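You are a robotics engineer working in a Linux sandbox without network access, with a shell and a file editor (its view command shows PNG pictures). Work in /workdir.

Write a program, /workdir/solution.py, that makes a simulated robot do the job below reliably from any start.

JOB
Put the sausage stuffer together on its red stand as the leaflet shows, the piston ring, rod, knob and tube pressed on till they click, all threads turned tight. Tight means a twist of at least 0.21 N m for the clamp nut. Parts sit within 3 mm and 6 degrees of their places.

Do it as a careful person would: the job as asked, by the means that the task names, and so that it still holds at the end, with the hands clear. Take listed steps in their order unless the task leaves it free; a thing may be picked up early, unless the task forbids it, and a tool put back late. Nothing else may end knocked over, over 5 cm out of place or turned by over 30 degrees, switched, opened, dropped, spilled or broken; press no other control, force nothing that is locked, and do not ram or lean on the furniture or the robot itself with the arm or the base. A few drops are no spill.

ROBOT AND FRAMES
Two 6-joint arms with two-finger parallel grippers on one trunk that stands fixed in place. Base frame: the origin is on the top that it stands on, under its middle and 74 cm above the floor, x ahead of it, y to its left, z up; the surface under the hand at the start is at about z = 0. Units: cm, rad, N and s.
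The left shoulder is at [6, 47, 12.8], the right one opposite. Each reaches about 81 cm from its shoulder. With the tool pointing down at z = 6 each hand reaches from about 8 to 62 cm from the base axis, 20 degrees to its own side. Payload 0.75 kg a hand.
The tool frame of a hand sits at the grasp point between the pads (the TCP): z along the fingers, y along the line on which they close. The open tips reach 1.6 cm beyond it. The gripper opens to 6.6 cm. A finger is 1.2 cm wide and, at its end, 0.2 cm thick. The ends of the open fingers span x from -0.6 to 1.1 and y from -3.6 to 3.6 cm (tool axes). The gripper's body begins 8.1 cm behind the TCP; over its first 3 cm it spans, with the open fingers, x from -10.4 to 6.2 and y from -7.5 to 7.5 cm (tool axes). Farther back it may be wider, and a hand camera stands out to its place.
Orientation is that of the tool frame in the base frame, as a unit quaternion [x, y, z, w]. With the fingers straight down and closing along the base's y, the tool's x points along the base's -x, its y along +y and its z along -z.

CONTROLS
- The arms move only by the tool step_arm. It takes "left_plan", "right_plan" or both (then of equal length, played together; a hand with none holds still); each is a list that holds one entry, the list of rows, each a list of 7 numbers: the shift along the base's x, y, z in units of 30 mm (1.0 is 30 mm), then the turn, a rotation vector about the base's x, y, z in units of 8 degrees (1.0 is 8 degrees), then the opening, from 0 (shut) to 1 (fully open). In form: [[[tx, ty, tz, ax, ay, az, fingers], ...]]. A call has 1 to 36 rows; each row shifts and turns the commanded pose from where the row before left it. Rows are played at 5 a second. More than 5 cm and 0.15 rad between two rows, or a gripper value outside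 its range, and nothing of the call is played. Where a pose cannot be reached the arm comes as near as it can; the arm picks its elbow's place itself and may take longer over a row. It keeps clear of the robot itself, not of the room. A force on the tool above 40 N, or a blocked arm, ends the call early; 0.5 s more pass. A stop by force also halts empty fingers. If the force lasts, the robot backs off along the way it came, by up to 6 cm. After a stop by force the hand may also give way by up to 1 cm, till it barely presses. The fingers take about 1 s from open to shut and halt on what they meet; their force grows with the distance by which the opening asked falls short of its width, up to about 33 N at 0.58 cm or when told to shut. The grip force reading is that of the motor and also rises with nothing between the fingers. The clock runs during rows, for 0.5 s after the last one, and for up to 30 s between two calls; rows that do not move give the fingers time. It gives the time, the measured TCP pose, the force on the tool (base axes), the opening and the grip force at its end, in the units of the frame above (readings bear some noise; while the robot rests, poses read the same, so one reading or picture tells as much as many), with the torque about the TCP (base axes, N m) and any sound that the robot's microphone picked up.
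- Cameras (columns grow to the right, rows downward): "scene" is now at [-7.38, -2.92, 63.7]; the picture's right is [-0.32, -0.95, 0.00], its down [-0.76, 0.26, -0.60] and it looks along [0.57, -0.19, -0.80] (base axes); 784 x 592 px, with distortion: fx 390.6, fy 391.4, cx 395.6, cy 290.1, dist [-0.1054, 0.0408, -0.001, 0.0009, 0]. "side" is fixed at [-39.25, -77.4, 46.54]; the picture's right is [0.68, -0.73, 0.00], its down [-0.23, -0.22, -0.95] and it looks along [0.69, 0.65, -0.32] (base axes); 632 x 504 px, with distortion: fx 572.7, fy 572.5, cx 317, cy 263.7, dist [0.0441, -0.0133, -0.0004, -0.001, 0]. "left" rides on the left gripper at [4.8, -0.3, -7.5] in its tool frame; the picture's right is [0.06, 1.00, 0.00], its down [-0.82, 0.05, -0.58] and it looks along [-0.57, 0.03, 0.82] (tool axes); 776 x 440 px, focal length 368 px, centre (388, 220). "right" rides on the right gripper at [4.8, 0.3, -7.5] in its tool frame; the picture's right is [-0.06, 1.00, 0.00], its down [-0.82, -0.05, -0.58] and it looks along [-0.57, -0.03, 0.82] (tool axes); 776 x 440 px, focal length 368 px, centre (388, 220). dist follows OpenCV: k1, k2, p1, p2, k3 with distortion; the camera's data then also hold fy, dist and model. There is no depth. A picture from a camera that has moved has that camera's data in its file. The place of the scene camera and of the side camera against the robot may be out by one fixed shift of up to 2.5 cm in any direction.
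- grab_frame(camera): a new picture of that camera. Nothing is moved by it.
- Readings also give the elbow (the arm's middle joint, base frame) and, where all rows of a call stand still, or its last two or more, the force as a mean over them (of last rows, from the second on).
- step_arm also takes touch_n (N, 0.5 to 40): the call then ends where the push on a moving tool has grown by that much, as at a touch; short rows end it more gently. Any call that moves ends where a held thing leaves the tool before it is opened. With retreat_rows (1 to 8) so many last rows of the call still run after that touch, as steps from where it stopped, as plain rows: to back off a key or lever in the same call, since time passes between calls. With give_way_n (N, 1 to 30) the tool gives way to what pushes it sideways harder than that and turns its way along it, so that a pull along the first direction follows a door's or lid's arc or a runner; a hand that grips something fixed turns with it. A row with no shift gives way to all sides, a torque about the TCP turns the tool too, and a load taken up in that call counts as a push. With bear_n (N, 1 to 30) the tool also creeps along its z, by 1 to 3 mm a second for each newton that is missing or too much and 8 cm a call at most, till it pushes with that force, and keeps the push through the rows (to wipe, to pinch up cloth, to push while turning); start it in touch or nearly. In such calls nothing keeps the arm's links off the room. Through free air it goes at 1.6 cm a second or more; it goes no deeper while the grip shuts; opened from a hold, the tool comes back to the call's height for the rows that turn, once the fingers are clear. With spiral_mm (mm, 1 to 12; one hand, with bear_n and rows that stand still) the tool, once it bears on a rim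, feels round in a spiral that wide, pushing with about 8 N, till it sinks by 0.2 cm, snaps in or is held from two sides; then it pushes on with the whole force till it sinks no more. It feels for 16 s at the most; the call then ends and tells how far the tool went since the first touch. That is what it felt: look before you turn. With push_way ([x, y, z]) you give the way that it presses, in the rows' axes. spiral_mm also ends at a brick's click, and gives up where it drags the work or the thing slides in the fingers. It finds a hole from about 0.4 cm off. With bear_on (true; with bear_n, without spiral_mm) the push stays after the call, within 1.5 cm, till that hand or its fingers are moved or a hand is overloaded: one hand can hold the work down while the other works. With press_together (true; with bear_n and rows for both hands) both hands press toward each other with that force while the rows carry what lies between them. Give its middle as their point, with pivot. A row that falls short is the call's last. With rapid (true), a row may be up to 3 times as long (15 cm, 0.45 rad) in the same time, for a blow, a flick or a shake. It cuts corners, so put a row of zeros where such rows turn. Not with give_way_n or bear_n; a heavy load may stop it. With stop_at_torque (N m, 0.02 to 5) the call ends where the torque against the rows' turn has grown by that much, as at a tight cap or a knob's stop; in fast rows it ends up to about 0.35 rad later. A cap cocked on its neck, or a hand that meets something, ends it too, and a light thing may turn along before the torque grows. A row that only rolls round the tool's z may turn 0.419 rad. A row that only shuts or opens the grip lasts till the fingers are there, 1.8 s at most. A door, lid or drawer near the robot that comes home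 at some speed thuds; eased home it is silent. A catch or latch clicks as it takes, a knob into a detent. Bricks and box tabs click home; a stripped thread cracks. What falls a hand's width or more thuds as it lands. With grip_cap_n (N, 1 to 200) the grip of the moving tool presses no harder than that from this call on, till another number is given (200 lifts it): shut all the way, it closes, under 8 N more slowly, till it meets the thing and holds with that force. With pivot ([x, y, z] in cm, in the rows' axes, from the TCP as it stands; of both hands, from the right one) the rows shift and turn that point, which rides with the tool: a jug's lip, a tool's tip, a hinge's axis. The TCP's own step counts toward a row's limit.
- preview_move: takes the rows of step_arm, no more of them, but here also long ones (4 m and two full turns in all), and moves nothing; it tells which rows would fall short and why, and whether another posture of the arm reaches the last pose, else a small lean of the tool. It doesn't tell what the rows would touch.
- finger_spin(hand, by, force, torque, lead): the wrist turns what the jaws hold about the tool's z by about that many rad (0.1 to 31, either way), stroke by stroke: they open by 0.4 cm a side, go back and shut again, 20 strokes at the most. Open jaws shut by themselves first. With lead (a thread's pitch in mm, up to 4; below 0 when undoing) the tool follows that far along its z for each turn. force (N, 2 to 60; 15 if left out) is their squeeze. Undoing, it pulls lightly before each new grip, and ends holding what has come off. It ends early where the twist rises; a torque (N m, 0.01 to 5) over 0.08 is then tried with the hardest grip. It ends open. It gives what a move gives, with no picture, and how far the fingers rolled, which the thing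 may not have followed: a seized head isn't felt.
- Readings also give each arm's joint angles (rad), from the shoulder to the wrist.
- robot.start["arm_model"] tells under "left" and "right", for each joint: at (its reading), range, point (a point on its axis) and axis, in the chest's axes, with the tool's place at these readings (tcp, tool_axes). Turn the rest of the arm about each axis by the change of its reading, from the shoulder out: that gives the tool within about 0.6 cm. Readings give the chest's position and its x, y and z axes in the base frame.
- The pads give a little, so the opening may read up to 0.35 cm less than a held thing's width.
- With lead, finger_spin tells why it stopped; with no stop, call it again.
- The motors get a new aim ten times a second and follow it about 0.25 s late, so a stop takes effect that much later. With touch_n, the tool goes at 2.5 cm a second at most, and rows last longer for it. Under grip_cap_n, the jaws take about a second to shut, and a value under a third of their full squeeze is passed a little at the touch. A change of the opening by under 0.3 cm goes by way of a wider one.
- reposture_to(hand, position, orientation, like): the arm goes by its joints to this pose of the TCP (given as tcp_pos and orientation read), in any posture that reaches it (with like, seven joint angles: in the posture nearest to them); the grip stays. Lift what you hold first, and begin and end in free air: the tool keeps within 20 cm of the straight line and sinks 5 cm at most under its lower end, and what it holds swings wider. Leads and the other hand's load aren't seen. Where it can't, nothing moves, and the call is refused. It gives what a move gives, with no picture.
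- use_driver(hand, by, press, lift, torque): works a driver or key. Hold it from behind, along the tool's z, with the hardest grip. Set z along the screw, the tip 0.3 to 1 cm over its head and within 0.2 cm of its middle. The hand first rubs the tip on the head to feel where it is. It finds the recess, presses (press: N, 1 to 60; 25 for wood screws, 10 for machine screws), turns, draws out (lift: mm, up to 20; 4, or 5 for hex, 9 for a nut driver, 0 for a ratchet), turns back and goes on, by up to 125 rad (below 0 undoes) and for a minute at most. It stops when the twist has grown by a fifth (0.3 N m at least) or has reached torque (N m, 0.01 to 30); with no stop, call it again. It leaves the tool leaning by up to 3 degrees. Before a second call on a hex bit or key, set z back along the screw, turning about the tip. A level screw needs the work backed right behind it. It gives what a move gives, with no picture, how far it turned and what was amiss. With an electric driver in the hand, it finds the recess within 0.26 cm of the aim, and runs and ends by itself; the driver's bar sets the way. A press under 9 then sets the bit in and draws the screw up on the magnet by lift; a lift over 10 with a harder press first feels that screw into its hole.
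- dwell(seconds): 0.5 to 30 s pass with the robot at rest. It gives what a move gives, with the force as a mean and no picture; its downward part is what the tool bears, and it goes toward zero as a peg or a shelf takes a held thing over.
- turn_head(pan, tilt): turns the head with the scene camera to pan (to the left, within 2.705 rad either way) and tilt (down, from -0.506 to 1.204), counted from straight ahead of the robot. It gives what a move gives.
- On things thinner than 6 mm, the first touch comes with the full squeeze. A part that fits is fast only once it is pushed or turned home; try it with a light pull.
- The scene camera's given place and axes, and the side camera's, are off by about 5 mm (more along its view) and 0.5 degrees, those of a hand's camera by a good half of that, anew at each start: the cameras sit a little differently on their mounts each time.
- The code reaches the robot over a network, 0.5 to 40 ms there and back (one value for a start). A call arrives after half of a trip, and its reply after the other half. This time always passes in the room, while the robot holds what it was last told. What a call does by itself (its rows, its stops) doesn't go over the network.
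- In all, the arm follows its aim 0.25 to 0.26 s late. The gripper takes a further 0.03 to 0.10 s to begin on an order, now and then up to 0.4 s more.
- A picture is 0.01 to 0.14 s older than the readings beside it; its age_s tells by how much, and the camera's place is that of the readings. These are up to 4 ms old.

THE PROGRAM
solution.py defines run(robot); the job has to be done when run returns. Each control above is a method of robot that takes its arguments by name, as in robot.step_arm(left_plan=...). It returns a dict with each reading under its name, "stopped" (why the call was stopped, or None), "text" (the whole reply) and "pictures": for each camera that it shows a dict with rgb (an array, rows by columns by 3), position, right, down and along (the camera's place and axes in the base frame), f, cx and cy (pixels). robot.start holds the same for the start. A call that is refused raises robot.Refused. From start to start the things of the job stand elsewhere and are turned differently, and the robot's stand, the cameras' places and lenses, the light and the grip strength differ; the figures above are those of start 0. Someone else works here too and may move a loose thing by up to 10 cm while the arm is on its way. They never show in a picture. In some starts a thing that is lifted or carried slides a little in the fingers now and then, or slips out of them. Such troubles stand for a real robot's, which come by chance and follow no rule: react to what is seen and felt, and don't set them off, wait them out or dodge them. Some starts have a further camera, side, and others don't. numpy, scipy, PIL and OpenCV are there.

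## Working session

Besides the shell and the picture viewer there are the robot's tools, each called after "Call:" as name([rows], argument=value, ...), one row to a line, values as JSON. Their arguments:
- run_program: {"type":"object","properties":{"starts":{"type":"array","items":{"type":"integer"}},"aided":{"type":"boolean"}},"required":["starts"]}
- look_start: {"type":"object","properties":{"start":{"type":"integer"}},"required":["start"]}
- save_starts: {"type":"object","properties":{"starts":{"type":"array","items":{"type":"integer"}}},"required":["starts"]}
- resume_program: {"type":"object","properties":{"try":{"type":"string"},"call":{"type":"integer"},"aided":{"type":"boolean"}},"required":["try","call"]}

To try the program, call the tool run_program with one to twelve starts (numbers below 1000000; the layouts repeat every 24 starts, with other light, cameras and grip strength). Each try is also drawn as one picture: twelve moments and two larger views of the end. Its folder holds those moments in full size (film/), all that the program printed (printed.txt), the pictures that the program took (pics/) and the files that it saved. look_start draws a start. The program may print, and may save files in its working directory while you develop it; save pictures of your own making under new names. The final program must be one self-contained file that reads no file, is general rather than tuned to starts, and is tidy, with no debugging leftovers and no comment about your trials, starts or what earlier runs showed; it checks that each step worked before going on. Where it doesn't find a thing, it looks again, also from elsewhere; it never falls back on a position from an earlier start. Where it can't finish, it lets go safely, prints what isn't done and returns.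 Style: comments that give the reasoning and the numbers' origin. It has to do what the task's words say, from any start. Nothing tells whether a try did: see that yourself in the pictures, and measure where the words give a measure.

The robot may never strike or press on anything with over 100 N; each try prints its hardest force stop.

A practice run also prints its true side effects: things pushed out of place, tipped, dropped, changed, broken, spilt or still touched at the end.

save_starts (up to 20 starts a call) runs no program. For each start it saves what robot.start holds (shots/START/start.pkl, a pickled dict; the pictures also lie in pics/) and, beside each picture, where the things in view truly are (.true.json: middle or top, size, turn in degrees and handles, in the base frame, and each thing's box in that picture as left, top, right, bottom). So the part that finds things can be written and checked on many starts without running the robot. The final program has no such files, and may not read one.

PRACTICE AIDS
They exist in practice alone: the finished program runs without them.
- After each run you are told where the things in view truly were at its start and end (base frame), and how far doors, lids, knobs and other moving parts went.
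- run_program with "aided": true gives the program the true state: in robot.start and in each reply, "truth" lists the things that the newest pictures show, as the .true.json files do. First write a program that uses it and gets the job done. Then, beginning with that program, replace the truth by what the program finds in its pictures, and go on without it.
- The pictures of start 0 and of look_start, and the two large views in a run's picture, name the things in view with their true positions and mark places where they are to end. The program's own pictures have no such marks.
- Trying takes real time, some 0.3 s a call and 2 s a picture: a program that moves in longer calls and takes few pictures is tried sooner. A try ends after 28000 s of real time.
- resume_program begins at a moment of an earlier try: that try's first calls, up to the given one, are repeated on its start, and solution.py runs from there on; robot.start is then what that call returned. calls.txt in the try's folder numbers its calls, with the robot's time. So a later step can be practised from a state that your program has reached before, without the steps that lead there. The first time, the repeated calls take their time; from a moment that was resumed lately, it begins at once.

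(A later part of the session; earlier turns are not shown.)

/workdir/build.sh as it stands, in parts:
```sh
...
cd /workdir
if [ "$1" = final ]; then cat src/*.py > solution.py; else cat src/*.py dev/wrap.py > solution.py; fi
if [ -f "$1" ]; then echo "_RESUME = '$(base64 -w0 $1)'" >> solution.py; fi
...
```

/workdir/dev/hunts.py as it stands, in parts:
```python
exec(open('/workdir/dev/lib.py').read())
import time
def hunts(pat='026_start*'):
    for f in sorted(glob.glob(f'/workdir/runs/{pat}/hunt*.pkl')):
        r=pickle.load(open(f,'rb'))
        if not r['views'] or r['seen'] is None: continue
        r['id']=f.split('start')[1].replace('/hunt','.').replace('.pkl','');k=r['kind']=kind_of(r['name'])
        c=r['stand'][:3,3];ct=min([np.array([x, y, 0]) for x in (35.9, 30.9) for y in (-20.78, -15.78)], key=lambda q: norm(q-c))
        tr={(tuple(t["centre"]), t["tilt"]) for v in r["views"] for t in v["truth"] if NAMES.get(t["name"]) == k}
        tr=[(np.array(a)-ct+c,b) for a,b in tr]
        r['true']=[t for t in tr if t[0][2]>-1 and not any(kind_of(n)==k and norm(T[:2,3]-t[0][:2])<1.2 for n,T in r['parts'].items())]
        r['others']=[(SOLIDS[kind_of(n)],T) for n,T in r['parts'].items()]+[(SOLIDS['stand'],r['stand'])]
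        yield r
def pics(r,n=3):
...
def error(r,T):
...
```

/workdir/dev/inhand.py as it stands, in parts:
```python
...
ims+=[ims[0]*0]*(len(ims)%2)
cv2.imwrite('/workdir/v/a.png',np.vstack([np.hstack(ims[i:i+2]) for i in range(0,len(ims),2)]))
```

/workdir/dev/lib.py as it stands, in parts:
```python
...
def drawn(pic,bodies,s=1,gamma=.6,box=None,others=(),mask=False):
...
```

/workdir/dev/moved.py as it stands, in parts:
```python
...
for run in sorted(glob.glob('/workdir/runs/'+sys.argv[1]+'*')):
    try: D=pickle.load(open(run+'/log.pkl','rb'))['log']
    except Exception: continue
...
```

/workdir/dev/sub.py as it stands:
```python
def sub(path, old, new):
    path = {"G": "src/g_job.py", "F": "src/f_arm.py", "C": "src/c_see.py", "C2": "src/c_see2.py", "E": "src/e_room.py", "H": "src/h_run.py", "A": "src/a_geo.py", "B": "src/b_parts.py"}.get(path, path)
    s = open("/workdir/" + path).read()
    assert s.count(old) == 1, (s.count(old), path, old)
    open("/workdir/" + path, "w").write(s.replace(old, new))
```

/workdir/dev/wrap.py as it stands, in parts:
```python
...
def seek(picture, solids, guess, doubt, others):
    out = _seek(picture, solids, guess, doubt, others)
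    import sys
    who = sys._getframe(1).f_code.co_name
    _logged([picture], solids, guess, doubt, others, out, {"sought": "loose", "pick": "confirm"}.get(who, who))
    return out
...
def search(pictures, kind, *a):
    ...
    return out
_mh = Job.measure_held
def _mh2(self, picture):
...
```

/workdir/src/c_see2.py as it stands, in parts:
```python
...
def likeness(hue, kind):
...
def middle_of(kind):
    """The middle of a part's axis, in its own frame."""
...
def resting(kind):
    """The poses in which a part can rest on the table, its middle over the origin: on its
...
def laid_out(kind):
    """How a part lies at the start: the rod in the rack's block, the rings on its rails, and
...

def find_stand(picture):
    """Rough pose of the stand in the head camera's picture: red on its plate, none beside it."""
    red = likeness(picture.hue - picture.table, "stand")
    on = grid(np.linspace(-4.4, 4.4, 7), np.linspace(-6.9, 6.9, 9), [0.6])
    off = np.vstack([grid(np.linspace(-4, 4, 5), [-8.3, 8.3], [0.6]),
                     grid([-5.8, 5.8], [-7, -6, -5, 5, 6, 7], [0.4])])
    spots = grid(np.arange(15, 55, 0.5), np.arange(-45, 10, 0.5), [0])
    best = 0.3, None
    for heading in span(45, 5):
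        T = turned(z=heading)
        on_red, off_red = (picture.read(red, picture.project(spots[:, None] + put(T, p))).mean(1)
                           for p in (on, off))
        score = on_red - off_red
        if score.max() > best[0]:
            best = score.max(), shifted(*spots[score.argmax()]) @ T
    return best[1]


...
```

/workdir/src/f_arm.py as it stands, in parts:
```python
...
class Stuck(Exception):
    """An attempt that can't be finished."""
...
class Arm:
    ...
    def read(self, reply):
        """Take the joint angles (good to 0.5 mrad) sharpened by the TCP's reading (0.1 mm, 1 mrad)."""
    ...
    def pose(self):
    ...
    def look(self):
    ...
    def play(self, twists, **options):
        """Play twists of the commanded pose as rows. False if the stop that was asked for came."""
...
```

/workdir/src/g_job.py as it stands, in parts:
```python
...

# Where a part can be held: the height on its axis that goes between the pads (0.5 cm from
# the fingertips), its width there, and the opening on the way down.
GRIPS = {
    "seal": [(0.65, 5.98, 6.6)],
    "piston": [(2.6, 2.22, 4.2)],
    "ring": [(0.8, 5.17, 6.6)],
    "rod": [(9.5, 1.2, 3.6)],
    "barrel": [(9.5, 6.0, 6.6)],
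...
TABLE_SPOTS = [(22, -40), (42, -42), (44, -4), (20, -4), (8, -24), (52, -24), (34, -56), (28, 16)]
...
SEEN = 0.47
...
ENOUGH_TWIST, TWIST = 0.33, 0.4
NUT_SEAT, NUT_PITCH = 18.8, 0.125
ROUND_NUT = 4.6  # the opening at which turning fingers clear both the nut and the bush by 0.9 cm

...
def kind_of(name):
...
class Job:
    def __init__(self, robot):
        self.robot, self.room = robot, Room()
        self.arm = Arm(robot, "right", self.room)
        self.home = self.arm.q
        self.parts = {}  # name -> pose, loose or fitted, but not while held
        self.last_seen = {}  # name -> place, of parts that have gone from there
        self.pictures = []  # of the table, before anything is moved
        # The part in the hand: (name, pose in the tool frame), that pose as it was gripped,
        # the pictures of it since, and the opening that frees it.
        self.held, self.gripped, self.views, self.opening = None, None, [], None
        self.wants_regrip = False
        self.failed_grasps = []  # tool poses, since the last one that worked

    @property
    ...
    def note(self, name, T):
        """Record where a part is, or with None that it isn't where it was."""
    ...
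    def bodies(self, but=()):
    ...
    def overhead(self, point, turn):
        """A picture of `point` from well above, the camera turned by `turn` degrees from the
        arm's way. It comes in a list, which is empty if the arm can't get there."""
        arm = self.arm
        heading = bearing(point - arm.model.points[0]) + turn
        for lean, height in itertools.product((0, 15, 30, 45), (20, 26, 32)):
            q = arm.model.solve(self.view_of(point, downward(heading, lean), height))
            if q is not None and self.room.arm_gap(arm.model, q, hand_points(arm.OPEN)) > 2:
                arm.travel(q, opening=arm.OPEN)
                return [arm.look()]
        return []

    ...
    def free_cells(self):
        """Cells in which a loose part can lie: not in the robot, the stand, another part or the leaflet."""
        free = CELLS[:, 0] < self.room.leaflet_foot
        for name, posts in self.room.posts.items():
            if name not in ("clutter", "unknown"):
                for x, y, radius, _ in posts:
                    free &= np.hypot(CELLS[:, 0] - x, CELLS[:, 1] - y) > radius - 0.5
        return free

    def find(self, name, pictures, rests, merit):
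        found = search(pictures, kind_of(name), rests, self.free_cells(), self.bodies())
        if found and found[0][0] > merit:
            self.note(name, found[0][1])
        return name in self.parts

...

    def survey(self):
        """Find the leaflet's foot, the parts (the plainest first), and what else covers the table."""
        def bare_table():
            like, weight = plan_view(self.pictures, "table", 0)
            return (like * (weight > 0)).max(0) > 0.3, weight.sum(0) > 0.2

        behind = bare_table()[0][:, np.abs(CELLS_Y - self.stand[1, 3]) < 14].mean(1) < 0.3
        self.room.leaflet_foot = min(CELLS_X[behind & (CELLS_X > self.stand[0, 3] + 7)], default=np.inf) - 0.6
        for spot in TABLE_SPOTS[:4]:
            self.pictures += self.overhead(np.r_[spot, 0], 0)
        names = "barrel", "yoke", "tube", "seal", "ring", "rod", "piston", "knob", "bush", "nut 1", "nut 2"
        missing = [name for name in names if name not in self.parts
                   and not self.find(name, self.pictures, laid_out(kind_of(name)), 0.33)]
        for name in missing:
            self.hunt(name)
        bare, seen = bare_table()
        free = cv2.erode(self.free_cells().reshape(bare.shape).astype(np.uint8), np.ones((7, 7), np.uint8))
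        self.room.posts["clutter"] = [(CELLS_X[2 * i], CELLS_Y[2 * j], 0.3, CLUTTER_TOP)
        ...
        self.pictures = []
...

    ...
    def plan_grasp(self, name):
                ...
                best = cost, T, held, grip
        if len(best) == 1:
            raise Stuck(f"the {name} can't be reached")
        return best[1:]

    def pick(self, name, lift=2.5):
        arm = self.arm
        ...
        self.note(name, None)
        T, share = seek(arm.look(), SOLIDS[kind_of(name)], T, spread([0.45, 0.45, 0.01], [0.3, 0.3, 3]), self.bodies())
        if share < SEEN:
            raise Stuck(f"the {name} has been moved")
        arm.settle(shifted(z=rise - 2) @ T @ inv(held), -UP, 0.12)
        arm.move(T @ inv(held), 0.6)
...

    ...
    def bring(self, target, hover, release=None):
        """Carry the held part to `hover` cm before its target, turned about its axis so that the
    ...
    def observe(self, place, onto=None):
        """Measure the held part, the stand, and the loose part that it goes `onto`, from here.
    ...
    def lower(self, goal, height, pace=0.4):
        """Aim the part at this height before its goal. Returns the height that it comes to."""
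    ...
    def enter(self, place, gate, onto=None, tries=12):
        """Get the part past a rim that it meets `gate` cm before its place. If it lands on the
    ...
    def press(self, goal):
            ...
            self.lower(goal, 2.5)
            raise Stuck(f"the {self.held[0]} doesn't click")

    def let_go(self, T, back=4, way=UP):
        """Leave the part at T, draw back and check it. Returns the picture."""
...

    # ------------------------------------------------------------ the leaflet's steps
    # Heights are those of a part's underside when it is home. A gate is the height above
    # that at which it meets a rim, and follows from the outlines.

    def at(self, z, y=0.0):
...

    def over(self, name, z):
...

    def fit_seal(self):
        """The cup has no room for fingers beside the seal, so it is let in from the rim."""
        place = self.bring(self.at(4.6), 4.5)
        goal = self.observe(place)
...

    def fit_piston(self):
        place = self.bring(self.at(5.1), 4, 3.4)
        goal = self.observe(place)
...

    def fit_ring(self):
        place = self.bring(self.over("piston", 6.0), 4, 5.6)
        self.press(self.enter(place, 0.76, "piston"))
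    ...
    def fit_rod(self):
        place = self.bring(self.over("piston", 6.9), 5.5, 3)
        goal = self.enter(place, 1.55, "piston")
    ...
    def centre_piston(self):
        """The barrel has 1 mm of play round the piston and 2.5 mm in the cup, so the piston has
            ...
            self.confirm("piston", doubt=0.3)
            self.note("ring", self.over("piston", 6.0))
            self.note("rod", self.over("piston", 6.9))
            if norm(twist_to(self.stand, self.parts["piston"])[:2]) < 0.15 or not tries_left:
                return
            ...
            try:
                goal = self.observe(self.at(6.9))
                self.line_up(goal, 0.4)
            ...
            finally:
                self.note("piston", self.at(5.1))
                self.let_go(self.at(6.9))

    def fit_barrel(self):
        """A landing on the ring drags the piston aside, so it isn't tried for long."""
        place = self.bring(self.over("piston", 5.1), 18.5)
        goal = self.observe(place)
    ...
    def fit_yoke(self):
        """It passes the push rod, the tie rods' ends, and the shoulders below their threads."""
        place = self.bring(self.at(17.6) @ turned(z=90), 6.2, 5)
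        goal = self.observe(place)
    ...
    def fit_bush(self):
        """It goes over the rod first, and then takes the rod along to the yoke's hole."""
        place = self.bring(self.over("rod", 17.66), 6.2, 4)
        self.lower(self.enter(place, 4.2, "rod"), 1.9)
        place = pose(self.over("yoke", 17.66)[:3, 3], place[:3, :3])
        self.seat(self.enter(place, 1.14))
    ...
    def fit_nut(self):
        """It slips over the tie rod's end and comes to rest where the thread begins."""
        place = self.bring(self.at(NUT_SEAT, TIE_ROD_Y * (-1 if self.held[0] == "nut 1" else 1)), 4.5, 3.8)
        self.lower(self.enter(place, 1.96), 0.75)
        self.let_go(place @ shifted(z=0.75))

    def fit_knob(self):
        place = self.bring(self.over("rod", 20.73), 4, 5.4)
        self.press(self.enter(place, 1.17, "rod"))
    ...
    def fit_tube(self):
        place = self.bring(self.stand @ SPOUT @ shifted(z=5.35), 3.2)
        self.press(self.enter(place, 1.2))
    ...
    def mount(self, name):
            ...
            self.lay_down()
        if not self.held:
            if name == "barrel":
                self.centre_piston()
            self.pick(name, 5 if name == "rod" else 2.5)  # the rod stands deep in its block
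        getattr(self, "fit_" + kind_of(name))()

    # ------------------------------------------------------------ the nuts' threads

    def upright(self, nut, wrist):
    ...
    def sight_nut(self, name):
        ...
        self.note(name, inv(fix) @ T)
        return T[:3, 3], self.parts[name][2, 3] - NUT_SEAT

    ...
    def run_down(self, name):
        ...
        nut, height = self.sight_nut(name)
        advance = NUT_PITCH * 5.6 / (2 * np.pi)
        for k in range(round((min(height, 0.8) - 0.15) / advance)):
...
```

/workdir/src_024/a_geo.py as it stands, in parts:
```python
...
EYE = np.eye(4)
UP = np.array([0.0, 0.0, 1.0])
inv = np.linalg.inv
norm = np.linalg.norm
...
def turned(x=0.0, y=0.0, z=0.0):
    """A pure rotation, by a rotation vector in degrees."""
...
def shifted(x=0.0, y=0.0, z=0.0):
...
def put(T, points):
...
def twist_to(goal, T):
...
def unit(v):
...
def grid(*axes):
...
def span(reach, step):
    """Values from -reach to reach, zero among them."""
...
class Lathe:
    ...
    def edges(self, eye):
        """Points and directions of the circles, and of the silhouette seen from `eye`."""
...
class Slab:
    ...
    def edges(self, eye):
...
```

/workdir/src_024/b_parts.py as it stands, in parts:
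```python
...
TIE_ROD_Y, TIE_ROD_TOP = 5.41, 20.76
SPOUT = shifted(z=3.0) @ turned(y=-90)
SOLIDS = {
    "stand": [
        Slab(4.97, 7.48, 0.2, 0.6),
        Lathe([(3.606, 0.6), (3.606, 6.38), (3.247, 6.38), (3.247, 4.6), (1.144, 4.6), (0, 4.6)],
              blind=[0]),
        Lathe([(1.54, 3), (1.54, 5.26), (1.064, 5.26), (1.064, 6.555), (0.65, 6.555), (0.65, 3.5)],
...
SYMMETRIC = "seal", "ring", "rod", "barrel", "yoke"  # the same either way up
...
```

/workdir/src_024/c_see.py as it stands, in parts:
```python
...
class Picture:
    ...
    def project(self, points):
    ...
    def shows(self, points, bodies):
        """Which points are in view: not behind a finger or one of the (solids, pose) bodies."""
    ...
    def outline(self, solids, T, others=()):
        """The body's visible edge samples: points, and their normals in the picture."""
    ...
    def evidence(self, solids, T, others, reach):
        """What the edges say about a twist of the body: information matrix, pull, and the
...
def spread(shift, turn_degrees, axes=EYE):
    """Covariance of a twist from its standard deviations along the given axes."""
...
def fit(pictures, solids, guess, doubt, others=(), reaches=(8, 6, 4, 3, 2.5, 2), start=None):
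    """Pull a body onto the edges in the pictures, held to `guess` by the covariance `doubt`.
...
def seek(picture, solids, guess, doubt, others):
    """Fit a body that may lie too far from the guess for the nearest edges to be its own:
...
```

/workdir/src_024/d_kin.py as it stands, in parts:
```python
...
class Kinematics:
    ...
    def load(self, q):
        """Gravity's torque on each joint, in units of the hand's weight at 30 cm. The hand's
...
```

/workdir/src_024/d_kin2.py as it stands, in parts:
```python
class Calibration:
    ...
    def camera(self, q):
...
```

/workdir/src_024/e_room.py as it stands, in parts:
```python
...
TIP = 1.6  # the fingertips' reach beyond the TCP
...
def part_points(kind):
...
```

```bash
cd /workdir && cat > /tmp/t6.py <<'E'
import glob,re,collections
import numpy as np
D=collections.defaultdict(list);S=collections.defaultdict(list)
for f in sorted(glob.glob('runs/02[456]_start*/trace.txt')):
    insurvey=False
    for l in open(f):
        if l.startswith('> survey'): insurvey=True
        if l.startswith('= step 2'): insurvey=False
        m=re.match(r'    search (\w+) in (\d+): (.*)',l)
        if m and insurvey:
            v=[float(x) for x in re.findall(r'(\d\.\d\d)\[',m[3])]+[0,0]
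            D[m[1]].append(v[0]);S[m[1]].append(v[1])
for k in D: print(k,len(D[k]),'best',np.sort(D[k])[:7],np.median(D[k]),'second',np.sort(S[k])[::-1][:4])
E
python /tmp/t6.py; grep -h -B1 "^HUNT.*found \[" runs/026_start{121,123,125,126}/trace.txt | cut -c1-200 | head -40
```

```text
barrel 36 best [0.41 0.42 0.43 0.43 0.44 0.45 0.45] 0.48 second [0.45 0.39 0.36 0.35]
yoke 36 best [0.54 0.56 0.63 0.64 0.64 0.67 0.67] 0.75 second [0.42 0.41 0.41 0.39]
tube 36 best [0.56 0.6  0.61 0.64 0.66 0.67 0.67] 0.77 second [0.38 0.37 0.37 0.37]
seal 36 best [0.47 0.56 0.63 0.65 0.65 0.67 0.67] 0.73 second [0 0 0 0]
ring 36 best [0.51 0.58 0.66 0.66 0.68 0.68 0.69] 0.73 second [0.18 0.   0.   0.  ]
rod 45 best [0.22 0.22 0.22 0.22 0.22 0.32 0.32] 0.47 second [0.28 0.23 0.23 0.23]
piston 36 best [0.46 0.6  0.6  0.62 0.64 0.66 0.67] 0.715 second [0.07 0.   0.   0.  ]
knob 36 best [0.52 0.63 0.64 0.67 0.68 0.68 0.7 ] 0.76 second [0.23 0.21 0.2  0.19]
bush 36 best [0.47 0.48 0.6  0.61 0.63 0.63 0.64] 0.67 second [0.33 0.32 0.32 0.3 ]
nut 72 best [0.46 0.57 0.59 0.61 0.63 0.65 0.68] 0.77 second [0.85 0.85 0.84 0.82]
    search yoke in 3: 0.77[ 19.6 -19.    0. ]z1.0 0.31[ 21.2 -20.3  -0. ]z1.0 0.24[ 18.1 -17.6  -0. ]z1.0
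HUNT yoke 3 views truth ([-13.7, -2.9, 0.6], 180) found [-12.5  -3.    0.6] 0
--
    search bush in 2: 0.74[26.4  2.4 -0. ]z1.0 0.49[26.5  3.8  0.8]z0.5 0.35[26.3  1.2  1.5]z-0.0
HUNT bush 2 views truth ([-7.3, 18.5, 1.0], 0) found [-5.8 18.4  1. ] 0
--
    search bush in 9: 0.29[39.3 22.6  2. ]z-1.0 0.29[41.1 21.7  1.5]z0.0 0.29[30.9 22.6  2. ]z-1.0
HUNT bush 9 views truth ([-1.4, 0.2, 18.7], 0) found [ 7.2 38.6  1. ] 180
--
material ('bush',) the arm ran into something
HUNT bush 0 views truth  found [10.6 -1.   1. ] 0
--
    search piston in 2: 0.70[ 12.2 -12.1   0. ]z1.0 0.26[ 12.2 -12.8   3.4]z-1.0 0.21[ 11.6 -11.9   2.7]z-0.5
HUNT piston 2 views truth ([-19.9, 4.6, 1.7], 0) found [-19.2   4.3   1.7] 0
--
    search ring in 2: 0.81[ 40.3 -37.3  -0. ]z1.0 0.23[ 39.6 -37.6   1.7]z1.0
HUNT ring 2 views truth ([8.6, -20.1, 0.4], 0) found [  8.8 -20.9   0.3] 0
--
    search yoke in 10: 0.25[ 33.2 -11.    0. ]z1.0 0.13[ 33.1 -22.    0. ]z1.0 0.13[ 29.8 -22.    0. ]z1.0
HUNT yoke 10 views truth ([-14.8, -2.6, 2.0], 90) found [1.7 5.4 0.6] 0
--
    search seal in 2: 0.77[ 27.3 -32.1   0. ]z1.0 0.14[ 27.6 -32.4   1.8]z1.0
HUNT seal 2 views truth ([-8.2, -17.0, 0.3], 180) found [ -8.3 -16.7   0.3] 0
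--
    search piston in 2: 0.68[ 16.5 -13.5   0. ]z1.0 0.29[ 16.4 -14.6   2.7]z-0.5 0.23[ 16.3 -14.    3.4]z-1.0
HUNT piston 2 views truth ([-18.8, 1.6, 1.7], 0) found [-19.1   1.9   1.7] 0
--
    search ring in 2: 0.45[ 37.5 -35.9   0. ]z1.0 0.43[ 36.6 -35.5   1.7]z1.0
HUNT ring 2 views truth ([1.8, -20.7, 0.9], 169) found [  1.9 -20.5   0.4] 0
--
    search ring in 5: 0.47[ 37.3 -35.7   0. ]z1.0 0.18[ 36.8 -36.    1.7]z1.0
HUNT ring 5 views truth ([1.8, -20.7, 0.9], 169) found [  1.7 -20.4   0.4] 0
--
    search yoke in 2: 0.78[ 19.8 -14.5   0. ]z1.0 0.29[ 20.6 -16.3   0. ]z1.0 0.22[17.5 -8.8  0. ]z1.0
HUNT yoke 2 views truth ([-15.5, 0.7, 0.6], 0) found [-15.8   0.9   0.6] 0
--
    search bush in 2: 0.45[ 50.4 -31.1  -0. ]z1.0 0.39[ 49.4 -30.9   0.8]z0.5 0.34[ 50.8 -31.3   2. ]z-1.0
HUNT bush 2 views truth ([15.3, -16.3, 1.2], 64) found [ 14.8 -15.8   1. ] 0
--
    search bush in 2: 0.66[ 51.6 -30.9   0.8]z0.5 0.38[ 50.5 -31.4  -0. ]z1.0 0.37[ 51.8 -31.3   1.5]z0.0
```

```bash
cd /workdir && cp -r src src_026 && python - <<'E'
exec(open('/workdir/dev/sub.py').read())
sub("C2", '''def find_stand(picture):''', '''def attitudes(kind):
    """Turns that cover the ways in which a part can lie, closely enough for a fit to take over."""
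    if kind == "yoke":
        turns = [turned(z=h) @ turned(y=tilt) for h in range(0, 180, 12) for tilt in span(30, 15)]
    else:
        turns = [turned(z=h) @ turned(y=tilt) for tilt in np.arange(0, 91 if kind in SYMMETRIC else 181, 22.5)
                 for h in np.arange(0, 360, 25 / max(np.sin(np.radians(tilt)), 0.01))]
    return np.array(turns)[:, :3, :3]


def search_askew(pictures, kind, places, others):
    """Like `search`, for a part that leans on something or has fallen on the stand, its middle
    near one of `places`. At the likeliest places, each attitude climbs to where the colour is
    on the body and not round it; the edges then decide between the attitudes."""
    dice, solids, centre, turns = np.random.default_rng(0), SOLIDS[kind], inv(middle_of(kind)), attitudes(kind)
    body = dice.permutation(put(centre, part_points(kind)))[:60]
    body -= 0.12 * unit(body)
    ways = np.array([(np.cos(a), np.sin(a)) for a in np.arange(12) * np.pi / 6])
    maps = [cv2.GaussianBlur(likeness(p.hue - p.table, kind), (0, 0), 1.5) * p.open for p in pictures]

    def colour(middles, turns):
        points, total = middles[:, None] + body @ turns.transpose(0, 2, 1), 0
        for p, like in zip(pictures, maps):
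            on = p.project(points)
            off = np.take_along_axis(on, (on @ ways.T).argmax(1)[..., None], 1) + 7 * ways
            total += np.sqrt(np.maximum(p.read(like, on).mean(1) - 1.3 * p.read(like, off).mean(1), 0))
        return total / len(pictures)

    def judge(T, clear):
        """Each picture gets 1 mm of play. A flipped part may match too, but with fewer edges."""
        T = fit(clear, solids, T, spread(0.4, 10), others, (6, 4, 3, 2))[0]
        shares = np.array([fit([p], solids, T, spread(0.1, 1), others, (5, 3, 2, 2))[1] for p in clear])
        return (shares - 0.35) @ [len(p.outline(solids, T, others)[0]) for p in clear], shares.mean(), T

    likely, found = colour(places, dice.choice(turns, len(places))), []
    for _ in range(5):
        middles = np.tile(places[likely.argmax()], (len(turns), 1))
        likely[norm(places - middles[0], axis=1) < 4] = 0
        score = colour(middles, turns)
        for step in np.geomspace(0.8, 0.08, 60):
            tried = middles + dice.normal(0, step, middles.shape)
            new = colour(tried, turns)
            middles[new > score], score = tried[new > score], np.maximum(new, score)
        best = pose(middles[score.argmax()], turns[score.argmax()])
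        clear = [p for p in pictures if p.shows(put(best, 1.2 * body), others).mean() > 0.3]
        if len(clear) < 2 or score.max() < 0.3:
            continue
        reach = 0.9 * clear[0].focal[0] / norm(clear[0].camera[:3, 3] - best[:3, 3])
        fits = [fit(clear, solids, pose(middles[k], turns[k]) @ centre, spread(0.4, 10), (), np.geomspace(reach, 3, 5))
                for k in np.flatnonzero(score > 0.6 * score.max())]
        judged = [judge(f[0], clear) for f in sorted(fits, key=lambda f: -f[1])[:8]]
        _, share, T = max(judged, key=lambda option: option[0])
        if share > 0.62:  # right fits have 0.65 and more, wrong ones up to 0.6
            found.append((share * score.max(), T))
    return found


def find_stand(picture):''')
E
cat > /tmp/t4.py <<'E'
exec(open('/workdir/dev/hunts.py').read())
want=sys.argv[1].split(',') if len(sys.argv)>1 else None
def places_of(r):
    x,y=r['seen'];c=r['stand']
    places=np.vstack([grid(x+span(16,.8),y+span(16,.8),[.7,1.5,2.5,3.5]),put(c,grid(span(5,.8),span(8,.8),np.arange(4.3,24,.8)))])
    return places[places[:,0]<r['foot']]
for r in hunts():
    if want and r['id'] not in want: continue
    if not r['true'] or len(r['views'])<2: continue
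    P=pics(r);t0=time.time()
    out=sorted(search_askew(P,r['kind'],places_of(r),r['others']),key=lambda f:-f[0])
    s=f"{r['id']} {r['name']} d{min(norm(t[0][:2]-r['seen']) for t in r['true']):.0f} z{r['true'][0][0][2]} t{r['true'][0][1]} {time.time()-t0:.0f}s "
    for m,T in out[:3]:
        e=error(r,T);s+=f"| {m:.2f} "+("OK" if e[0]<1 and e[1]<10 else f"e{e[0]:.0f} {e[1]:.0f}°")
    print(s,flush=True)
E
python /tmp/t4.py 122.3,124.1,124.2,124.4,127.5,129.1,131.8,131.7,129.3,130.3,126.2,125.3,125.5,123.1,123.3,124.6,121.6,121.3,120.4,130.9,131.9,126.10,127.1,129.2,126.4,122.8,127.4; grep -n "^mount\|#7[5-9]\|#80" runs/025_start115/trace.txt | cut -c1-200 | head
```

```text
120.4 tube d4 z1.2 t96 6s | 0.67 OK
121.3 bush d0 z18.7 t0 3s 
121.6 knob d0 z22.5 t0 11s | 0.49 OK
122.3 ring d1 z6.1 t151 6s | 0.58 OK
122.8 knob d0 z1.7 t0 10s | 0.66 OK| 0.61 e0 18°
123.1 piston d0 z6.8 t0 14s | 0.56 OK
123.3 yoke d0 z21.4 t0 15s 
124.1 seal d2 z6.7 t180 7s | 0.35 OK| 0.31 OK
124.2 piston d9 z1.8 t121 13s | 0.66 OK
124.4 yoke d0 z20.5 t13 18s 
124.6 nut 1 d0 z20.3 t0 10s 
125.3 yoke d14 z2.0 t90 13s 
125.5 nut 1 d1 z18.4 t180 8s | 0.50 e23 179°| 0.42 OK
126.10 knob d0 z23.0 t19 10s 
126.2 piston d1 z1.7 t0 6s | 0.73 e2 179°| 0.70 OK
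126.4 ring d0 z0.9 t169 6s | 0.64 OK| 0.58 OK| 0.55 OK
127.1 piston d0 z6.8 t0 13s | 0.65 OK| 0.62 OK| 0.54 e3 164°
127.4 bush d9 z1.0 t0 4s | 0.76 OK| 0.75 OK
127.5 nut 1 d0 z20.9 t15 9s | 0.69 OK
129.1 piston d12 z2.3 t105 11s | 0.36 OK
129.2 ring d0 z5.5 t0 5s | 0.53 OK
129.3 yoke d11 z3.3 t23 15s 
130.3 ring d1 z1.6 t21 5s | 0.63 OK| 0.51 OK
130.9 tube d2 z1.2 t95 8s | 0.63 OK| 0.54 OK
131.7 nut 2 d1 z20.2 t90 5s | 0.52 OK
131.8 knob d9 z2.2 t97 5s | 0.37 OK
131.9 tube d7 z1.8 t98 8s 
125:mount ring: there is nothing between the fingers
128:  #75 t129.3 step r10  p[24.27, -23.3, 26.15] F[7.3, 8.5, 6.9] Mz0.05 q6 0.045 w6.59 g0.1 
129:  #76 pic truth [('ring', [0.5, -0.22, 6.9], 14, 122.0)]
130:  #77 t132.9 step r13  p[35.91, -24.95, 25.87] F[-5.7, -4.1, -3.0] Mz-0.03 q6 -1.456 w6.59 g0.0 
131:  #78 pic truth [('ring', [0.5, -0.22, 6.9], 14, 122.0)]
133:  #79 t138.7 step r23  p[24.46, -13.31, 20.0] F[1.1, 1.6, 6.1] Mz0.01 q6 1.422 w6.59 g0.1 
134:  #80 pic truth [('ring', [0.5, -0.22, 6.9], 14, 122.0)]
181:mount ring: the ring is nowhere to be seen
237:mount ring: the ring is nowhere to be seen
293:mount ring: the ring is nowhere to be seen
```

```bash
cd /workdir && python - <<'E'
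exec(open('/workdir/dev/sub.py').read())
sub("C2", '''* p.open for p in pictures]

    def colour(middles''', '''* p.open for p in pictures]
    for (p, like), T in itertools.product(zip(pictures, maps), [T for twin, T in others if twin is solids]):
        cv2.fillConvexPoly(like, cv2.convexHull(np.int32(p.project(put(T, part_points(kind))))), 0)

    def colour(middles''')
sub("C2","reach = 0.9 * clear[0]","reach = RR * clear[0]")
sub("C2","        if share > 0.62:","        if share > SS:")
s=open('/tmp/t4.py').read()
s=s.replace("np.arange(4.3,24,.8)","{'seal':4.6,'piston':5.1,'ring':6,'yoke':17.6,'bush':17.6,'nut':18.8,'knob':20.7,'tube':3}[r['kind']]+np.arange(0,5,.8)").replace("def places_of","RR=float(sys.argv[2]);SS=0.5\ndef places_of")
open('/tmp/t4.py','w').write(s)
E
L=124.4,127.5,129.1,131.8,131.7,129.3,125.5,123.1,123.3,124.6,124.7,121.6,131.9,126.10,122.8,126.5,131.4,121.1
export OMP_NUM_THREADS=1 OPENBLAS_NUM_THREADS=1
(python /tmp/t4.py $L 0.35 > /tmp/o1.txt &  python /tmp/t4.py $L 0.6 > /tmp/o2.txt; wait); paste <(cut -c1-75 /tmp/o1.txt) <(cut -d'|' -f2- -s --output-delimiter='|' <(sed 's/$/|/' /tmp/o2.txt)) | column -t -s$'\t'
```

```text
bash: column: command not found
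```

```bash
cd /workdir && paste <(cut -c1-75 /tmp/o1.txt) <(sed 's/^[^|]*//' /tmp/o2.txt) | sed 's/\t/   ### /'
```

```text
121.1 yoke d11 z0.6 t180 11s | 0.50 OK   ### | 0.50 OK
121.6 knob d0 z22.5 t0 5s | 0.37 e1 179°| 0.30 e0 19°   ### | 0.37 e1 179°| 0.30 e0 19°
122.8 knob d0 z1.7 t0 2s | 0.64 OK   ### | 0.67 OK
123.1 piston d0 z6.8 t0 10s | 0.55 OK| 0.40 e2 157°   ### | 0.55 OK| 0.44 e2 154°
123.3 yoke d0 z21.4 t0 14s    ### 
124.4 yoke d0 z20.5 t13 15s    ### 
124.6 nut 1 d0 z20.3 t0 10s | 0.38 e1 180°   ### | 0.40 e1 179°
124.7 nut 2 d0 z20.3 t0 8s | 0.72 OK| 0.38 OK| 0.20 e21 127°   ### | 0.72 OK| 0.32 OK
125.5 nut 1 d1 z18.4 t180 4s    ### 
126.10 knob d0 z23.0 t19 8s | 0.52 OK   ### | 0.52 OK| 0.30 e0 40°
126.5 yoke d14 z0.6 t0 10s | 0.71 OK| 0.43 e2 18°   ### | 0.71 OK| 0.52 e1 13°
127.5 nut 1 d0 z20.9 t15 7s | 0.69 OK| 0.42 e1 151°   ### | 0.68 OK| 0.68 OK
129.1 piston d12 z2.3 t105 6s | 0.37 OK   ### | 0.36 OK
129.3 yoke d11 z3.3 t23 14s | 0.66 OK| 0.64 OK| 0.34 e15 22°   ### | 0.66 OK| 0.64 OK| 0.38 e15 21°
131.4 yoke d1 z0.6 t0 10s | 0.68 e1 15°| 0.55 e1 7°| 0.43 e1 16°   ### | 0.69 e1 15°| 0.65 e1 15°| 0.43 e1 11°
131.7 nut 2 d1 z20.2 t90 5s | 0.52 OK| 0.47 OK   ### | 0.54 OK| 0.49 OK
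131.8 knob d9 z2.2 t97 6s | 0.37 OK   ### | 0.38 OK
131.9 tube d7 z1.8 t98 7s    ### 
```

```bash
cd /workdir && python - <<'E'
exec(open('/workdir/dev/sub.py').read())
sub("C2","    return np.array(turns)[:, :3, :3]","    return np.array(turns + [EYE] * 8)[:, :3, :3]")
E
L=124.6,124.7,121.6,126.10,125.5,127.1,130.2,121.4
export OMP_NUM_THREADS=1 OPENBLAS_NUM_THREADS=1
(python /tmp/t4.py $L 0.45 > /tmp/o1.txt &  python /tmp/t4.py $L 0.8 > /tmp/o2.txt; wait); paste <(cut -c1-75 /tmp/o1.txt) <(sed 's/^[^|]*//' /tmp/o2.txt) | sed 's/\t/   ### /'
cat > /tmp/t7.py <<'E'
exec(open('/workdir/dev/hunts.py').read())
ims=[]
for r in hunts():
    if r['id'] not in ('124.6','121.6'): continue
    P=pics(r);m=r['true'][0][0];so=SOLIDS[r['kind']]
    T0=pose(m)@inv(middle_of(r['kind']))
    T0[:2,3]=put(r['stand'],[0,-5.41*(r['kind']=='nut'),0])[:2]
    T=fit(P,so,T0,spread(.2,2),r['others'])[0]
    print(r['id'],twist_to(T,T0),[ (p.evidence(so,T,r['others'],2)[2],fit([p],so,T,spread(.1,1),r['others'],(5,3,2,2))[1]) for p in P])
    for p in P:
        u=p.project(m);ims.append(drawn(p,[(so,T)],2,box=(int(u[0]),int(u[1]),100,90),others=r['others']))
cv2.imwrite('/workdir/v/a.png',np.vstack([np.hstack(ims[i:i+3]) for i in range(0,len(ims),3)]))
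E
python /tmp/t7.py
```

```text
121.4 nut 1 d0 z0.8 t180 7s | 0.42 e1 179°| 0.42 e1 179°   ### | 0.69 OK| 0.42 e1 179°
121.6 knob d0 z22.5 t0 7s | 0.31 e0 19°   ### | 0.49 OK| 0.46 OK
124.6 nut 1 d0 z20.3 t0 10s | 0.39 e1 179°   ### | 0.40 e1 179°
124.7 nut 2 d0 z20.3 t0 9s | 0.73 OK| 0.33 OK| 0.20 e21 124°   ### | 0.73 OK| 0.33 OK| 0.20 e21 42°
125.5 nut 1 d1 z18.4 t180 5s | 0.44 OK   ### | 0.45 OK
126.10 knob d0 z23.0 t19 7s | 0.50 OK   ### | 0.51 OK
127.1 piston d0 z6.8 t0 12s | 0.66 e3 173°| 0.64 OK   ### | 0.68 e2 177°| 0.64 OK
130.2 piston d0 z6.8 t0 14s | 0.59 OK| 0.58 OK   ### | 0.59 OK| 0.58 OK
121.6 [-0.08  0.07  0.04  0.01  0.01 -0.  ] [(np.float64(0.7583333333333333), np.float64(0.8166666666666667)), (np.float64(0.7024793388429752), np.float64(0.8181818181818182)), (np.float64(0.9245283018867925), np.float64(0.9056603773584906))]
124.6 [0.02 0.04 0.1  0.02 0.01 0.  ] [(np.float64(0.7070707070707071), np.float64(0.8282828282828283)), (np.float64(0.42), np.float64(0.72)), (np.float64(0.7029702970297029), np.float64(0.8910891089108911))]
```

```bash
cd /workdir && python - <<'E'
exec(open('/workdir/dev/sub.py').read())
sub("C2","    return np.array(turns + [EYE] * 8)[:, :3, :3]","    return np.array(turns)[:, :3, :3]")
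s=open('src/c_see2.py').read()
a=s.index("        reach = RR * clear[0]");b=s.index("def find_stand")
s=s[:a]+'''        reaches = np.geomspace(0.8 * clear[0].focal[0] / norm(clear[0].camera[:3, 3] - best[:3, 3]), 3, 5)
        fits = [fit(clear, solids, pose(middles[k], turns[k]) @ centre, spread(0.4, 10), (), reaches)
                for k in np.flatnonzero(score > 0.6 * score.max())]
        upright = [seek(p, solids, pose(best[:3, 3]) @ centre, spread(0.35, 3), others) for p in clear]
        for T, *_ in sorted(fits, key=lambda f: -f[1])[:8] + upright:
            T = fit(clear, solids, T, spread(0.4, 10), others, (6, 4, 3, 2))[0]
            # Each picture gets 1 mm of play. Right fits then have a share of 0.65 and more and wrong
            # ones up to 0.6, except the part upside down, which explains fewer edges.
            shares = np.array([fit([p], solids, T, spread(0.1, 1), others, (5, 3, 2, 2))[1] for p in clear])
            explained = (shares - 0.35) @ [len(p.outline(solids, T, others)[0]) for p in clear]
            if shares.mean() > 0.62 and explained > most:
                most, found = explained, [(shares.mean() * score.max(), T)]
    return found


'''+s[b:]
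a=s.index("    def judge(T, clear)");b=s.index("    likely, found = colour")
s=s[:a]+s[b:]
s=s.replace("likely, found = colour(places, dice.choice(turns, len(places))), []","likely, most, found = colour(places, dice.choice(turns, len(places))), 0, []")
open('src/c_see2.py','w').write(s)
s=open('/tmp/t4.py').read().replace("RR=float(sys.argv[2]);SS=0.5\n","").replace("want=sys.argv[1].split(',') if len(sys.argv)>1 else None","want=None").replace("for r in hunts():","for i,r in enumerate(hunts()):\n    if i%2!=int(sys.argv[1]): continue")
open('/tmp/t4.py','w').write(s)
E
export OMP_NUM_THREADS=1 OPENBLAS_NUM_THREADS=1
(python /tmp/t4.py 0 > /tmp/o1.txt &  python /tmp/t4.py 1 > /tmp/o2.txt; wait); cat /tmp/o1.txt /tmp/o2.txt | grep -c OK;  cat /tmp/o1.txt /tmp/o2.txt | grep -v OK | sort; cat /tmp/o1.txt /tmp/o2.txt | grep OK | sed 's/.*| //' | sort | head -8 | tr '\n' ' '
```

```text
66
120.1 knob d28 z2.0 t61 3s 
121.5 nut 2 d12 z0.8 t180 3s 
122.7 nut 2 d21 z0.8 t0 5s 
122.9 tube d20 z1.2 t95 9s 
123.3 yoke d0 z21.4 t0 20s 
124.4 yoke d0 z20.5 t13 23s 
125.3 yoke d14 z2.0 t90 15s 
125.5 nut 1 d1 z18.4 t180 6s | 0.40 e1 179°
126.11 knob d30 z22.5 t0 15s 
126.12 tube d4 z4.1 t57 13s 
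126.3 ring d13 z0.9 t169 5s 
126.6 bush d24 z1.2 t64 0s 
127.3 yoke d22 z0.6 t0 18s 
127.7 knob d0 z10.1 t0 13s 
130.4 yoke d19 z0.6 t0 20s 
130.5 bush d0 z9.5 t0 1s 
131.4 yoke d1 z0.6 t0 14s | 0.69 e1 15°
131.5 bush d27 z1.2 t64 2s 
131.6 nut 1 d27 z0.8 t180 1s 
131.9 tube d7 z1.8 t98 12s 
0.36 OK 0.37 OK 0.37 OK 0.49 OK 0.49 OK 0.50 OK 0.50 OK 0.52 OK 
```

```bash
cd /workdir && python - <<'E'
exec(open('/workdir/dev/sub.py').read())
sub("G",'''# Where a part can be held: the''','''# How far along the stand's axis (for the tube, the spout's) a part's underside is when it is home.
SEATS = {"seal": 4.6, "piston": 5.1, "ring": 6.0, "rod": 6.9, "barrel": 5.1, "yoke": 17.6,
         "bush": 17.66, "nut": 18.8, "knob": 20.73, "tube": 5.35}
CLICKING = "ring", "rod", "knob", "tube"

# Where a part can be held: the''')
sub("G","NUT_SEAT, NUT_PITCH = 18.8, 0.125\n","THREAD, PITCH = 0.75, 0.125  # how far above its seat a nut meets the thread, and the thread's pitch\n")
sub("G","        self.wants_regrip = False\n","        self.wants_regrip = False\n        self.clicked = set()\n")
s=open('src/g_job.py').read()
a=s.index("    def find(self, name, pictures");b=s.index("    def survey(self)")
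s=s[:a]+'''    def accept(self, name, found, merit):
        """Note the best of these candidates for a part, if it has more than this merit."""
        self.note(name, max([(merit, None), *found], key=lambda candidate: candidate[0])[1])
        return name in self.parts

    def hunt(self, name):
        """Find a part that isn't where it was: round there, on the stand if it can have fallen
        on that, then all over the table. A plain rest on the table is the likelier, and the more
        pictures show nothing better, the fainter a likeness is followed up."""
        kind, pictures, seat = kind_of(name), [], self.place(name)[:3, 3]
        spots = [np.r_[spot, 0] for spot in [self.last_seen.get(name), *TABLE_SPOTS] if spot is not None]
        if norm((spots[0] - seat)[:2]) < 12:
            spots.insert(1, seat)
        self.room.posts["hunted"] = [(*spots[0][:2], 13, 2 * middle_of(kind)[2, 3]), (*seat[:2], 8, seat[2] + 5)]
        rests = resting(kind) + laid_out(kind) * (kind in ("seal", "ring", "rod"))
        on_stand = put(self.stand, grid(span(5, 0.8), span(8, 0.8), seat[2] + np.arange(0, 5, 0.8)))
        least = 0.25 if kind in ("rod", "barrel") else 0.4  # these two have little colour of their own
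        for spot in spots:
            new = [picture for turn in (0, 70, -70) for picture in self.overhead(spot, turn)]
            if not new:
                continue
            pictures += new
            found = search(pictures, kind, rests, self.free_cells(), self.bodies())
            if not self.accept(name, found, 0.55):
                places = np.vstack([on_stand, grid(spot[0] + span(16, 0.8), spot[1] + span(16, 0.8), [0.7, 1.5, 2.5, 3.5])])
                found += search_askew(new, kind, places[places[:, 0] < self.room.leaflet_foot], self.bodies())
            if self.accept(name, found, max(0.5 - 0.025 * len(pictures), least)):
                del self.room.posts["hunted"]
                return
        raise Stuck(f"the {name} is nowhere to be seen")

'''+s[b:]
open('src/g_job.py','w').write(s)
sub("G",'''        missing = [name for name in names if name not in self.parts
                   and not self.find(name, self.pictures, laid_out(kind_of(name)), 0.33)]
        for name in missing:
            self.hunt(name)
''','''        for name in [name for name in names if name not in self.parts]:
            kind = kind_of(name)
            self.accept(name, search(self.pictures, kind, laid_out(kind), self.free_cells(), self.bodies()), 0.33)
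        for name in [name for name in names if name not in self.parts]:
            self.hunt(name)
''')
sub("G",'''if name not in ("clutter", "unknown"):''','''if name not in ("clutter", "unknown", "hunted"):''')
sub("G",'''        if len(best) == 1:
            raise''','''        if len(best) == 1:
            self.note(name, None)  # it may have been seen wrongly
            raise''')
sub("G",'''        arm = self.arm
        if name not in self.parts:
            self.hunt(name)
        T, held, (z''','''        arm = self.arm
        T, held, (z''')
sub("G",'''        T, share = seek(arm.look(), SOLIDS[kind_of(name)], T, spread([0.45, 0.45, 0.01], [0.3, 0.3, 3]), self.bodies())
        if share < SEEN:
            raise Stuck(f"the {name} has been moved")
''','''        T = self.sight_loose(name, T)
''')
sub("G",'''    def pick(self, name, lift=2.5):''','''    def sight_loose(self, name, guess):
        """A last look at a part before it is gripped: as it was thought to rest, or else tipped.
        One picture overstates an error in depth about twofold, so half of that is taken back."""
        picture = self.arm.look()
        for tilt, least in (0.3, SEEN), (5, SEEN + 0.15):
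            T, share = seek(picture, SOLIDS[kind_of(name)], guess, spread([0.45, 0.45, 0.2], [tilt, tilt, 3]), self.bodies())
            if share > least:
                ray = (T - picture.camera)[:3, 3]
                return pose(0.5 * ray * (guess - T)[2, 3] / ray[2]) @ T
        raise Stuck(f"the {name} has been moved")

    def pick(self, name, lift=2.5):''')
sub("G",'''            raise Stuck(f"the {self.held[0]} doesn't click")
''','''            raise Stuck(f"the {self.held[0]} doesn't click")
        self.clicked.add(self.held[0])
''')
s=open('src/g_job.py').read()
a=s.index("    # Heights are those of a part's underside");b=s.index("    def fit_seal")
s=s[:a]+'''    # A gate is the height above its seat at which a part meets a rim, and follows from the outlines.

    def place(self, name, over=None):
        """Where a part belongs on the stand, or at that height in line with the part `over`."""
        side = {"nut 1": -1, "nut 2": 1}.get(name, 0)
        axis = {"tube": SPOUT, "yoke": turned(z=90)}.get(name, shifted(y=side * TIE_ROD_Y))
        T = self.stand @ axis @ shifted(z=SEATS[kind_of(name)])
        if over:
            T[:2, 3] = self.parts[over][:2, 3]
        return T

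    def is_home(self, name):
        """Whether a part that had to be looked for has turned up in its place."""
        T = inv(self.place(name)) @ self.parts[name]
        square = T[2, 2] > 0.99 and (name != "yoke" or abs(T[0, 0]) > 0.99)
        down = -0.3 < T[2, 3] < 0.3 + THREAD * (kind_of(name) == "nut")
        return square and down and norm(T[:2, 3]) < 0.7 and (name in self.clicked or name not in CLICKING)

'''+s[b:]
for o,n in [('self.bring(self.at(4.6), 4.5)','self.bring(self.place("seal"), 4.5)'),
 ('self.bring(self.at(5.1), 4, 3.4)','self.bring(self.place("piston"), 4, 3.4)'),
 ('self.bring(self.over("piston", 6.0), 4, 5.6)','self.bring(self.place("ring", "piston"), 4, 5.6)'),
 ('self.bring(self.over("piston", 6.9), 5.5, 3)','self.bring(self.place("rod", "piston"), 5.5, 3)'),
 ('''            self.note("ring", self.over("piston", 6.0))
            self.note("rod", self.over("piston", 6.9))
''','''            for name in "ring", "rod":
                self.note(name, self.place(name, "piston"))
'''),
 ('self.observe(self.at(6.9))','self.observe(self.place("rod"))'),
 ('self.note("piston", self.at(5.1))','self.note("piston", self.place("piston"))'),
 ('self.let_go(self.at(6.9))','self.let_go(self.place("rod"))'),
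 ('self.bring(self.over("piston", 5.1), 18.5)','self.bring(self.place("barrel", "piston"), 18.5)'),
 ('self.bring(self.at(17.6) @ turned(z=90), 6.2, 5)','self.bring(self.place("yoke"), 6.2, 5)'),
 ('self.bring(self.over("rod", 17.66), 6.2, 4)','self.bring(self.place("bush", "rod"), 6.2, 4)'),
 ('pose(self.over("yoke", 17.66)[:3, 3], place[:3, :3])','pose(self.place("bush", "yoke")[:3, 3], place[:3, :3])'),
 ('self.bring(self.at(NUT_SEAT, TIE_ROD_Y * (-1 if self.held[0] == "nut 1" else 1)), 4.5, 3.8)','self.bring(self.place(self.held[0]), 4.5, 3.8)'),
 ('self.lower(self.enter(place, 1.96), 0.75)','self.lower(self.enter(place, 1.96), THREAD)'),
 ('place @ shifted(z=0.75)','place @ shifted(z=THREAD)'),
 ('self.bring(self.over("rod", 20.73), 4, 5.4)','self.bring(self.place("knob", "rod"), 4, 5.4)'),
 ('self.bring(self.stand @ SPOUT @ shifted(z=5.35), 3.2)','self.bring(self.place("tube"), 3.2)'),
 ('[2, 3] - NUT_SEAT','[2, 3] - SEATS["nut"]'),('NUT_PITCH * 5.6','PITCH * 5.6'),
 ('''        if not self.held:
            if name == "barrel":
                self.centre_piston()
''','''        if not self.held:
            if name not in self.parts:
                self.hunt(name)
            if self.is_home(name):
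                return
            if name == "barrel":
                self.centre_piston()
'''),
 ]:
    assert s.count(o)==1,o
    s=s.replace(o,n)
open('src/g_job.py','w').write(s)
w=open('dev/wrap.py').read().replace('"pick": "confirm"','"sight_loose": "confirm"')
w=w.replace('''_mh = Job.measure_held''','''_askew = search_askew
def search_askew(pictures, kind, *a):
    out = _askew(pictures, kind, *a)
    print(f"    askew {kind} in {len(pictures)}:", " ".join(f"{m:.2f}{T[:3, 3].round(1)}z{T[2, 2]:.2f}" for m, T in out[:3]))
    return out
_mh = Job.measure_held''')
open('dev/wrap.py','w').write(w)
E
grep -n "self\.at(\|self\.over(\|self\.find(" src/*.py; ./build.sh
```

```text
built
```

```bash
cd /workdir && cat > /tmp/t1.py <<'E'
exec(open('/workdir/dev/lib.py').read())
rows=[]
for run in sorted(os.listdir('runs')):
    if not run.startswith(('025','024')): continue
    F=pickle.load(open('/workdir/runs/'+run+'/log.pkl','rb'))['fits']
    for i,f in enumerate(F):
        if f['who']=='confirm' and f['share']>0.45 and f['name']!='tube':
            g=next((g for g in F[i+1:i+4] if g['who']=='firm' and g['name']==f['name']),None)
            if g is None: continue
            held=inv(g['camera']@inv(g['mount']))@g['guess']
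            e=put(held,GRIPS[f['name']][0][0]*UP)-[0 if f['name']=='nut' else .3,0,TIP-.5]
            rows.append((e[2]*10,e[0]*10,run,f['name']))
E=np.array([r[:2] for r in rows]);print(len(E),E.mean(0),E.std(0),np.percentile(E,[1,5,95,99],axis=0).T)
for r in sorted(rows,key=lambda r:-np.hypot(*r[:2]))[:10]: print(np.round(r[:2],1),*r[2:])
E
python /tmp/t1.py
```

```text
241 [-0.64 -0.18] [1.17 0.78] [[-3.25 -2.34  1.42  2.85]
 [-2.43 -1.37  1.14  1.77]]
[-4.1 -2.8] 025_start116 barrel
[4.6 1.3] 024_start107 bush
[3.8 2. ] 024_start102 bush
[-3.2 -2.3] 025_start116 bush
[-3.8  0.4] 025_start107 nut
[-2.2 -3.1] 025_start112 knob
[-2.7 -2.5] 025_start113 knob
[-3.3  1.4] 025_start107 piston
[-2.8 -2. ] 024_start108 bush
[3.3 0.5] 024_start107 nut
```

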